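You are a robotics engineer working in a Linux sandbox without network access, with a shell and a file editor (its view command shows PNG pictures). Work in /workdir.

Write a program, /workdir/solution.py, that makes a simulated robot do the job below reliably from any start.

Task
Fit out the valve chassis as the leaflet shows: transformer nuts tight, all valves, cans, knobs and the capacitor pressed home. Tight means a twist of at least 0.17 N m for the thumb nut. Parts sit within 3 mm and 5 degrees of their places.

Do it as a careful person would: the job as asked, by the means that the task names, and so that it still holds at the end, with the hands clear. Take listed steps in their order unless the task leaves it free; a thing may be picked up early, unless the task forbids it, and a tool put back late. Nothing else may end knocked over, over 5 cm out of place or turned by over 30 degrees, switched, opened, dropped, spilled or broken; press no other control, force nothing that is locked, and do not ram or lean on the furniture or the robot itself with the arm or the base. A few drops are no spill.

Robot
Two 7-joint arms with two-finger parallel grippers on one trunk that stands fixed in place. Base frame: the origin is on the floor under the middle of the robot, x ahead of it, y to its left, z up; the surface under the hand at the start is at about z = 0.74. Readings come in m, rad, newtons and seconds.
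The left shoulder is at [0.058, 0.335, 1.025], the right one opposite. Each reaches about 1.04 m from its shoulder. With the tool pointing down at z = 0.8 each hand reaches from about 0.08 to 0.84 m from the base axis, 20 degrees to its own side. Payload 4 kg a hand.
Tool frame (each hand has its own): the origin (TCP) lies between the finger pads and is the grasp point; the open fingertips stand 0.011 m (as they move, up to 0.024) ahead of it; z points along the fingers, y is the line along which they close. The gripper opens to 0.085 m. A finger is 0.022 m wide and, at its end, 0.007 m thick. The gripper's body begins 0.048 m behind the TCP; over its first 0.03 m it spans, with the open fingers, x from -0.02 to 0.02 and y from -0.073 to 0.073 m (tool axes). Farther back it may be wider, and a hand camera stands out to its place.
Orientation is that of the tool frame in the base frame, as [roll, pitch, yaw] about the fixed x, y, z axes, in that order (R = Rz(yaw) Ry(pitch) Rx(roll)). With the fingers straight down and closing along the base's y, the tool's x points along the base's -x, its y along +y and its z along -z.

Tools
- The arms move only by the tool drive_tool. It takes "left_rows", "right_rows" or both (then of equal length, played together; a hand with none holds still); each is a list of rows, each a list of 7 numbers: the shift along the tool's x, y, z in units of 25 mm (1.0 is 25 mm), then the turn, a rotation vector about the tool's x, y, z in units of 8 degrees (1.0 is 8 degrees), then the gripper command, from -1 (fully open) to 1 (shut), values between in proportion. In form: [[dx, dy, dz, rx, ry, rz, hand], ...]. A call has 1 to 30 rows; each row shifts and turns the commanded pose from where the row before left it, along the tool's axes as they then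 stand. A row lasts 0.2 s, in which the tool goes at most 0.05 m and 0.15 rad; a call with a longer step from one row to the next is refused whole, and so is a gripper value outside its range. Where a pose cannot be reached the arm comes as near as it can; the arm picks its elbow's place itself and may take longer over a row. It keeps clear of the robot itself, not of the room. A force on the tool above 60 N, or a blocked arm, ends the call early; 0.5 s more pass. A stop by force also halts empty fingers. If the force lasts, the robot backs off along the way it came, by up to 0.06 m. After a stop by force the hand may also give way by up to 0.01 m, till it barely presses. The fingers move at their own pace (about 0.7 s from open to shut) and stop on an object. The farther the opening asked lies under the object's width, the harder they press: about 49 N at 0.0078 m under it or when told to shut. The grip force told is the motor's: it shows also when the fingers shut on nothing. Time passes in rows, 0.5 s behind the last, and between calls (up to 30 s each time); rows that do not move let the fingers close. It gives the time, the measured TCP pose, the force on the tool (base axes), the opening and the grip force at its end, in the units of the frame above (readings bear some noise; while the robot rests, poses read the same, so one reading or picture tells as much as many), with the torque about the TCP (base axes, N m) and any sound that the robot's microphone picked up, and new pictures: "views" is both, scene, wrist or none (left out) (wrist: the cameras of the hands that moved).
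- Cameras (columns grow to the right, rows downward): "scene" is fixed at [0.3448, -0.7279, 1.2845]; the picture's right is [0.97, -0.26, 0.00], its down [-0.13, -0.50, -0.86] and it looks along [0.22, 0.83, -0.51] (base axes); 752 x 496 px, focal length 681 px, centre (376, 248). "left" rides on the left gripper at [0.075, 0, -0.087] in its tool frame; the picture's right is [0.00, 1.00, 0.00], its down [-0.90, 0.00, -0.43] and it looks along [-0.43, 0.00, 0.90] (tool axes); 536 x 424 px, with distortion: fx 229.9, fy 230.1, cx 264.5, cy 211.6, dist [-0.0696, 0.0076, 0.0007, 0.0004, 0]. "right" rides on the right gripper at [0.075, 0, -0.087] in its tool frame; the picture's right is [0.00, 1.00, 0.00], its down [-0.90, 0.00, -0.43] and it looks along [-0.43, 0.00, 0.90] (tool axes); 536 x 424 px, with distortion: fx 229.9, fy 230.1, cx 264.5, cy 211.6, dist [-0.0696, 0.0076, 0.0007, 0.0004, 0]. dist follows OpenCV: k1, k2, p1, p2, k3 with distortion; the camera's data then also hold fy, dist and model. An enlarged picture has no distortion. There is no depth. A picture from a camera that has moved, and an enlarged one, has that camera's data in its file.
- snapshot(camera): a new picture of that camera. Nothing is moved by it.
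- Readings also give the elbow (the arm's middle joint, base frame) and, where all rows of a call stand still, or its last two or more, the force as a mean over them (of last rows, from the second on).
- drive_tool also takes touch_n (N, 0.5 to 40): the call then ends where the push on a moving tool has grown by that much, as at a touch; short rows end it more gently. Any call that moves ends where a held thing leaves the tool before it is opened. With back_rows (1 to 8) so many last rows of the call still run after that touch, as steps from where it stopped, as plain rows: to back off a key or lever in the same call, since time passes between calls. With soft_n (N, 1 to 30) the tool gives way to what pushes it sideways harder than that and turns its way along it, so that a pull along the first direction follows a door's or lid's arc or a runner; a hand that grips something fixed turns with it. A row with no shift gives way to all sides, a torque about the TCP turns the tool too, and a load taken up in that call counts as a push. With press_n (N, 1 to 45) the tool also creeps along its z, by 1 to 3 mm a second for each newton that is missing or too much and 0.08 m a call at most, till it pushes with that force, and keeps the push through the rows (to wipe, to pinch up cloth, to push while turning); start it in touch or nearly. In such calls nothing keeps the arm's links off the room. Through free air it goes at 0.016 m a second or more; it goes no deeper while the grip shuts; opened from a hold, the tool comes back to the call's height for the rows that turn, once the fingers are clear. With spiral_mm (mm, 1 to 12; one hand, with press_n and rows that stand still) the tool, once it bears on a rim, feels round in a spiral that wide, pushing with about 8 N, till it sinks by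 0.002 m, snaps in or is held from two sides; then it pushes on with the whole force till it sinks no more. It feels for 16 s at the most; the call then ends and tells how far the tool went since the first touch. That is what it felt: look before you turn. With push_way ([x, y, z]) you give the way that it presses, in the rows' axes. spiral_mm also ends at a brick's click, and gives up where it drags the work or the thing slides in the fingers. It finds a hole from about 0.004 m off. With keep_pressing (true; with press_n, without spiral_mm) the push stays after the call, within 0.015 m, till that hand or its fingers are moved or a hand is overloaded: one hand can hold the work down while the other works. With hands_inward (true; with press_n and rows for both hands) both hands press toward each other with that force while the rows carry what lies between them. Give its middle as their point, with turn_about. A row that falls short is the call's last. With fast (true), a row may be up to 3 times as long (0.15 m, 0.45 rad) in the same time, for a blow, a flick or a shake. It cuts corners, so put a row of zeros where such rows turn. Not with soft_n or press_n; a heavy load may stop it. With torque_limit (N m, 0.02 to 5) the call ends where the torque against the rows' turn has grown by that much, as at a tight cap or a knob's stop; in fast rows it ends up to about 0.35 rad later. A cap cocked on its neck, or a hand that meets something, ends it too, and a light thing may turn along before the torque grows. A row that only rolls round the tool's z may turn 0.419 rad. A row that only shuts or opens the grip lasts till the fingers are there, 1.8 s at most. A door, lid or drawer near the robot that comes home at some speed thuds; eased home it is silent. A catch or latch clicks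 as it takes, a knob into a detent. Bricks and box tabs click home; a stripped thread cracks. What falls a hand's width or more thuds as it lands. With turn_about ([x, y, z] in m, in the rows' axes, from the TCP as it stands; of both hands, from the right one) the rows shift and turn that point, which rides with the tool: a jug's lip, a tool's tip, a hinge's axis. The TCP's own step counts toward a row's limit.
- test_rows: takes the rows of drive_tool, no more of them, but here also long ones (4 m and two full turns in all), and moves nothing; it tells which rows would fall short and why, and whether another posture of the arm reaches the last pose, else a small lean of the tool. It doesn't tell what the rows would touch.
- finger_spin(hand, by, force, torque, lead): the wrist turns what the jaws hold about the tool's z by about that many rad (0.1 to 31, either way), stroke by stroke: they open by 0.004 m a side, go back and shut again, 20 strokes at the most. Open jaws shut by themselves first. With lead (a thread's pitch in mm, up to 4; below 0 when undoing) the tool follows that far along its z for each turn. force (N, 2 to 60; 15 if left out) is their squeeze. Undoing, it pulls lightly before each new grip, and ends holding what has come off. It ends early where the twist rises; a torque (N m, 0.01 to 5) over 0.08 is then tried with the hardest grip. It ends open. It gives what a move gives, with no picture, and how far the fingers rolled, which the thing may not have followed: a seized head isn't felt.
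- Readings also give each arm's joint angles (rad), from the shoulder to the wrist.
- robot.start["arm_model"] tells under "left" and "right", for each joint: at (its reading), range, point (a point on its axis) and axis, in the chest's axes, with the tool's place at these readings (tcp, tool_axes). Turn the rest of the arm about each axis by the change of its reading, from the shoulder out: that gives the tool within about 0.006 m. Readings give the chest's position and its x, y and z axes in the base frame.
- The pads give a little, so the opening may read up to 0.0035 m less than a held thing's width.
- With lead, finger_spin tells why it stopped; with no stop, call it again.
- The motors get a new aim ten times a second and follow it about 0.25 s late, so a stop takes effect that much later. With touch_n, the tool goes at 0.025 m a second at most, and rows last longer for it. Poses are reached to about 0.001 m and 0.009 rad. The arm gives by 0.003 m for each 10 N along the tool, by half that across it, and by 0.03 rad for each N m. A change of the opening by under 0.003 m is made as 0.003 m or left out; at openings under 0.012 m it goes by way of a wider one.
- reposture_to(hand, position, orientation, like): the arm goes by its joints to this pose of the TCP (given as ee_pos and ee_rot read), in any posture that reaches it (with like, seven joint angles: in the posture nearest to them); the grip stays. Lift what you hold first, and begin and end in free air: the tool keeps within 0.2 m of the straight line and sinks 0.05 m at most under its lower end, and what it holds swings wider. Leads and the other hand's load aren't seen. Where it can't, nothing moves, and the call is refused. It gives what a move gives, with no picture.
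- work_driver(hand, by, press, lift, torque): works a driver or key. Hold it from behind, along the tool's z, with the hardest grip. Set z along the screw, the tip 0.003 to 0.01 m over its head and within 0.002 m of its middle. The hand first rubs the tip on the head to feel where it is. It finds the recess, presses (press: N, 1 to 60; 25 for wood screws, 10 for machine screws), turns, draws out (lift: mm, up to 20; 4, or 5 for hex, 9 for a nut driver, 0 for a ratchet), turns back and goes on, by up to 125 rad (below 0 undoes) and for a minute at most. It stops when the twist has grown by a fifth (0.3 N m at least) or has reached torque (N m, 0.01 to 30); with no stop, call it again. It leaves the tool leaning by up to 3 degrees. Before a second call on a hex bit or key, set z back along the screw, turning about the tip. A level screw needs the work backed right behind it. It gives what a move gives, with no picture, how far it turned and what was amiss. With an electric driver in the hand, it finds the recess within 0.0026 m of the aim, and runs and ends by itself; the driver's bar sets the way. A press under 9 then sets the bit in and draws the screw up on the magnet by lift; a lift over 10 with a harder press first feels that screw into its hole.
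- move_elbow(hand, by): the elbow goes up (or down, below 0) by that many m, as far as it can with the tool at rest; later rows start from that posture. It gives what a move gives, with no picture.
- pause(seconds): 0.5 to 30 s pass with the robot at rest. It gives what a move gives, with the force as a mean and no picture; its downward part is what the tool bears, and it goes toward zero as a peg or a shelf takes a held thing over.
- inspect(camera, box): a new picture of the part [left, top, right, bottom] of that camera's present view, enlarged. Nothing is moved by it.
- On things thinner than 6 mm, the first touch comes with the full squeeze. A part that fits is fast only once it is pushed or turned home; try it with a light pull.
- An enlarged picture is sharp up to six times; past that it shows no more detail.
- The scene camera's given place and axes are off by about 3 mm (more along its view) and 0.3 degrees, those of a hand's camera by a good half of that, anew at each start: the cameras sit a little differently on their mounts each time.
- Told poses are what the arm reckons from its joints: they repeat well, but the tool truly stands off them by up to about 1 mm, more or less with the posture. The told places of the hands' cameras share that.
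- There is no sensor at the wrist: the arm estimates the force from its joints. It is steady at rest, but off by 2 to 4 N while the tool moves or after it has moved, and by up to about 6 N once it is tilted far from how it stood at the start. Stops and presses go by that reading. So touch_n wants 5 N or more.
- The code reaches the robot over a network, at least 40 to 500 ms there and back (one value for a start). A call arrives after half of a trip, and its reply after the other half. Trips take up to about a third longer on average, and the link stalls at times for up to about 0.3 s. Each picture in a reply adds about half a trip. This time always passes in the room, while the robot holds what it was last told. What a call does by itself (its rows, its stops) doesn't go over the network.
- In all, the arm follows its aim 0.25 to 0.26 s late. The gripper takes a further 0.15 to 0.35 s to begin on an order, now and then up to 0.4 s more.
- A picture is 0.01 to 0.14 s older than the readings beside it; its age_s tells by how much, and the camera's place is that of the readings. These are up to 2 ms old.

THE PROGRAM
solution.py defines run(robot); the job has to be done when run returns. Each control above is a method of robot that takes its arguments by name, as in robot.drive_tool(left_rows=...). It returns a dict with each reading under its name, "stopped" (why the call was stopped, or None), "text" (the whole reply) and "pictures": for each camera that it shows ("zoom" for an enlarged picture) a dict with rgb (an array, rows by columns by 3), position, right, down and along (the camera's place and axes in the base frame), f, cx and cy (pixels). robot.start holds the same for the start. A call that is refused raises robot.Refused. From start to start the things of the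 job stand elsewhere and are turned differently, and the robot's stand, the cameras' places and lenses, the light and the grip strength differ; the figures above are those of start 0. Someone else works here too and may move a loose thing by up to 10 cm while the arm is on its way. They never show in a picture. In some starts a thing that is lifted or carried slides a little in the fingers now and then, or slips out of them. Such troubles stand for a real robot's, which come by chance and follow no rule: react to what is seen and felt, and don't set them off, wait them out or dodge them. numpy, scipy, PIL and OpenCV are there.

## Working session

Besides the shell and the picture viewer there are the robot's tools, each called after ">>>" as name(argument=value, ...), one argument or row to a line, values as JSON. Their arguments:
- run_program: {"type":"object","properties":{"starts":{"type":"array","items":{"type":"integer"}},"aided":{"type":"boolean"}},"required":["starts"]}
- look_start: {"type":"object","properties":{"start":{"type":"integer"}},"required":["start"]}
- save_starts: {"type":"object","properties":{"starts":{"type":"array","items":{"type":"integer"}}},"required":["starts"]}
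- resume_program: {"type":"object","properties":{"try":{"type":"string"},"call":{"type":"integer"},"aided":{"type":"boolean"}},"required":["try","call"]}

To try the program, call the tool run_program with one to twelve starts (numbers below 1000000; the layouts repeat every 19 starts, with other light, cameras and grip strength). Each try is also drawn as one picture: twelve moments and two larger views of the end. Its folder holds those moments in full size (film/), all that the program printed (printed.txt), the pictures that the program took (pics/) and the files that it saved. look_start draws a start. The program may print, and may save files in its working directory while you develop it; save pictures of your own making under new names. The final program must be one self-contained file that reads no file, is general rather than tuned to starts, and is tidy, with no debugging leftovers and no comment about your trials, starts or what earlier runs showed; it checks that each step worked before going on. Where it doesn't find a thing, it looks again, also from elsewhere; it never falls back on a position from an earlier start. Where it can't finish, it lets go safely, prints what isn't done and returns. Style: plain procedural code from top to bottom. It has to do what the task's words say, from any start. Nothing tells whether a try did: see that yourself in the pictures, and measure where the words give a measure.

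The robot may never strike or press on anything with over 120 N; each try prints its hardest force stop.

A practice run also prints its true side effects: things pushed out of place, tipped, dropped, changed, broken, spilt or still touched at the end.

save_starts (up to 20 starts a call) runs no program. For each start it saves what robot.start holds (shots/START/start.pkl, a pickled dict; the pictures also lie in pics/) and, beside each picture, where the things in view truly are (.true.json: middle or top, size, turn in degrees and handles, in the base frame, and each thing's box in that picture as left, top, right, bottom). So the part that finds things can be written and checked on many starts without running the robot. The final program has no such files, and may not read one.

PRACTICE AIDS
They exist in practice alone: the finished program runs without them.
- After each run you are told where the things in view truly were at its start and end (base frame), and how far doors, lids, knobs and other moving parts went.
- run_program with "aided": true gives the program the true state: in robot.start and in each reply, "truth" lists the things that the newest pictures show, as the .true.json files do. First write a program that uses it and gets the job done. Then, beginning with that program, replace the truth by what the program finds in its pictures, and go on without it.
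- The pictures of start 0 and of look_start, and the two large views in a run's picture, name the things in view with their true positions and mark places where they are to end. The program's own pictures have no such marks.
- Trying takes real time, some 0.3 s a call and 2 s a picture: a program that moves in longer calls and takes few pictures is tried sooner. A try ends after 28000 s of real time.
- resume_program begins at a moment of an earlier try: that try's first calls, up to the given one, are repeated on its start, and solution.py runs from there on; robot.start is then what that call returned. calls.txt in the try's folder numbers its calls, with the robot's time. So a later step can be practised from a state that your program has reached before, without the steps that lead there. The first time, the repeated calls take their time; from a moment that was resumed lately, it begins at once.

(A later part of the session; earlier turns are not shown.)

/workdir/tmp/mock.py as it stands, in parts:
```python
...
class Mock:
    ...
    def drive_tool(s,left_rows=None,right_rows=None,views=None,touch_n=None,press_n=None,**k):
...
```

View /workdir/tmp/m.png

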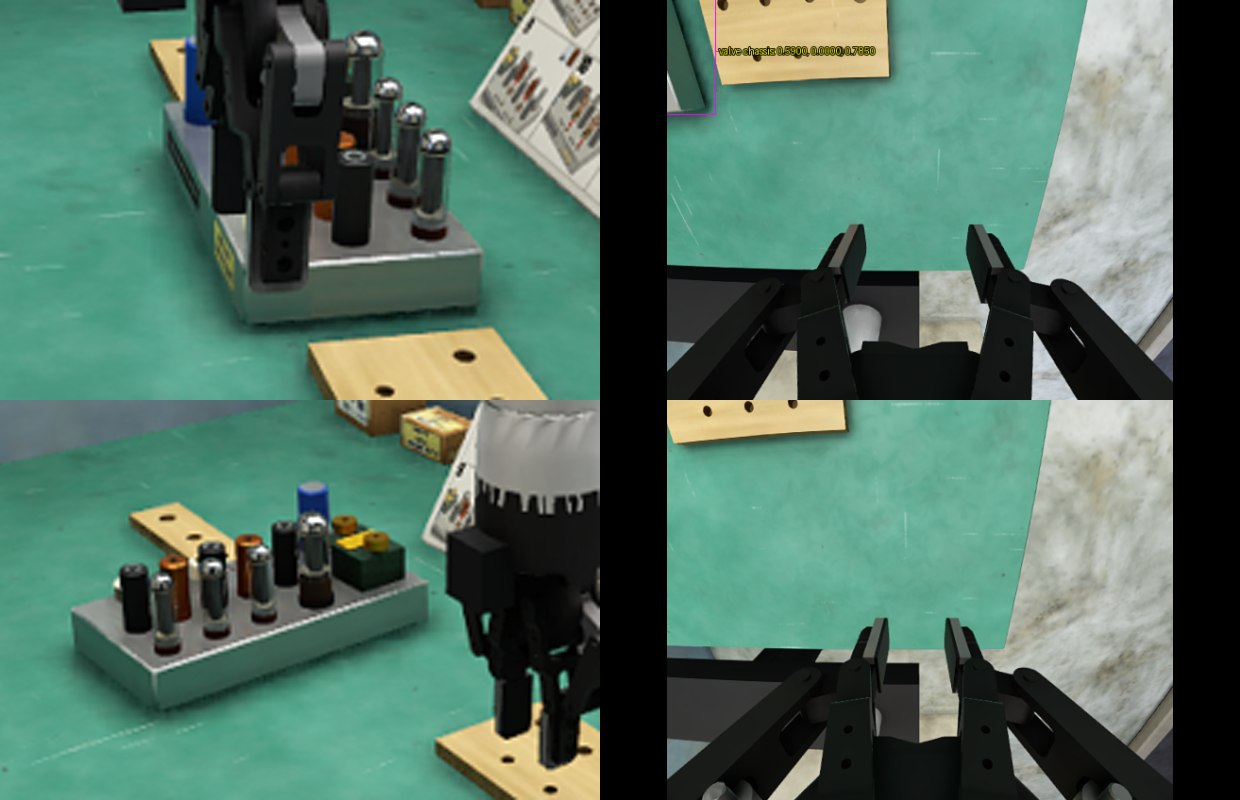

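```bash
cd /workdir && cat > solution.py <<'EOF'
def run(robot):
    robot.drive_tool(right_rows=[[0, 0, -1.5, 0, 0, 0, -1]] * 4, views="none")
    robot.snapshot(camera="scene")
EOF
```

```text
(no output)
```

>>> resume_program(
  try="055_start464",
  call=552,
)

```text
start 464: the program ran to its end; ended at 1481 s after 2 calls; force stops 0; side effects: none; picture: runs/056_start464/film.png
truly, at the start (base frame, m): valve chassis middle [0.59, 0.0, 0.785], turned -90.0 degrees; mains transformer middle [0.708, 0.21, 0.758], turned -154.0 degrees; small valve middle [0.725, -0.153, 0.749], turned -34.0 degrees; small valve middle [0.751, -0.298, 0.749], turned -12.0 degrees; small valve middle [0.711, -0.328, 0.749], turned -38.0 degrees; tall valve middle [0.747, -0.429, 0.751], turned 155.0 degrees; tall valve middle [0.762, -0.04, 0.751], turned 8.0 degrees; tall valve middle [0.8, -0.269, 0.751], turned 161.0 degrees; large valve middle [0.373, -0.309, 0.755], turned -26.0 degrees; copper coil can middle [0.521, 0.204, 0.753], turned -29.0 degrees; copper coil can middle [0.517, 0.45, 0.753], turned 175.0 degrees; smoothing capacitor middle [0.716, 0.32, 0.755], turned -10.0 degrees; screening can middle [0.737, 0.051, 0.753], turned 93.0 degrees; screening can middle [0.747, -0.1, 0.753], turned -77.0 degrees; screening can middle [0.751, -0.353, 0.753], turned 10.0 degrees; control knob middle [0.752, 0.381, 0.749], turned -47.0 degrees
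truly, at the end (base frame, m): valve chassis middle [0.59, 0.0, 0.785], turned -90.0 degrees; mains transformer middle [0.616, 0.107, 0.804], turned -90.0 degrees; small valve middle [0.588, 0.04, 0.813], turned -97.0 degrees; small valve middle [0.588, -0.04, 0.813], turned -97.0 degrees; small valve middle [0.588, -0.12, 0.813], turned 128.0 degrees; tall valve middle [0.642, -0.02, 0.824], turned -111.0 degrees; tall valve middle [0.642, -0.07, 0.824], turned 114.0 degrees; tall valve middle [0.642, -0.12, 0.824], turned -139.0 degrees; large valve middle [0.641, 0.038, 0.832], turned -107.0 degrees; copper coil can middle [0.588, -0.08, 0.816], turned 136.0 degrees; copper coil can middle [0.588, 0.0, 0.816], turned 164.0 degrees; smoothing capacitor middle [0.535, 0.107, 0.82], turned 111.0 degrees; screening can middle [0.588, -0.12, 0.816], turned 105.0 degrees; screening can middle [0.588, -0.04, 0.816], turned -107.0 degrees; screening can middle [0.588, 0.04, 0.816], turned -120.0 degrees; control knob middle [0.533, -0.02, 0.799], turned -23.0 degrees
```

```bash
cd /workdir && cp tmp/solution_run053.py solution.py && cmp solution.py <(cat src/*.py) && python3 -m py_compile solution.py && echo restored; ls runs/056*/pics; cp runs/056*/pics/$(ls runs/056*/pics | grep scene.png | tail -1) tmp/m.png
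```

```text
restored
596_scene.json
596_scene.png
```

View /workdir/tmp/m.png

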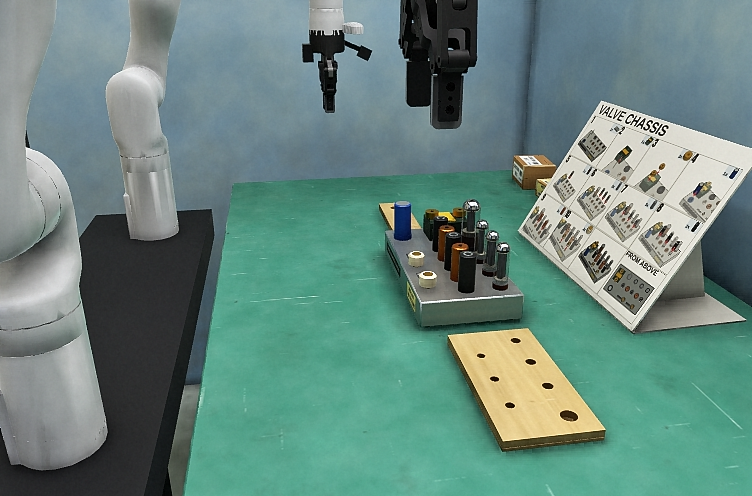

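```bash
cd /workdir && wc -l solution.py && head -3 solution.py && cmp solution.py tmp/solution_run053.py && echo "final file = tested file"; grep -c "slipped" runs/05[345]_*/printed.txt | grep -v ":0"
```

```text
1885 solution.py
"""Fit out the valve chassis in the leaflet's order."""
from contextlib import suppress
from functools import cache
final file = tested file
runs/053_start436/printed.txt:1
runs/054_start459/printed.txt:4
runs/055_start464/printed.txt:2
```

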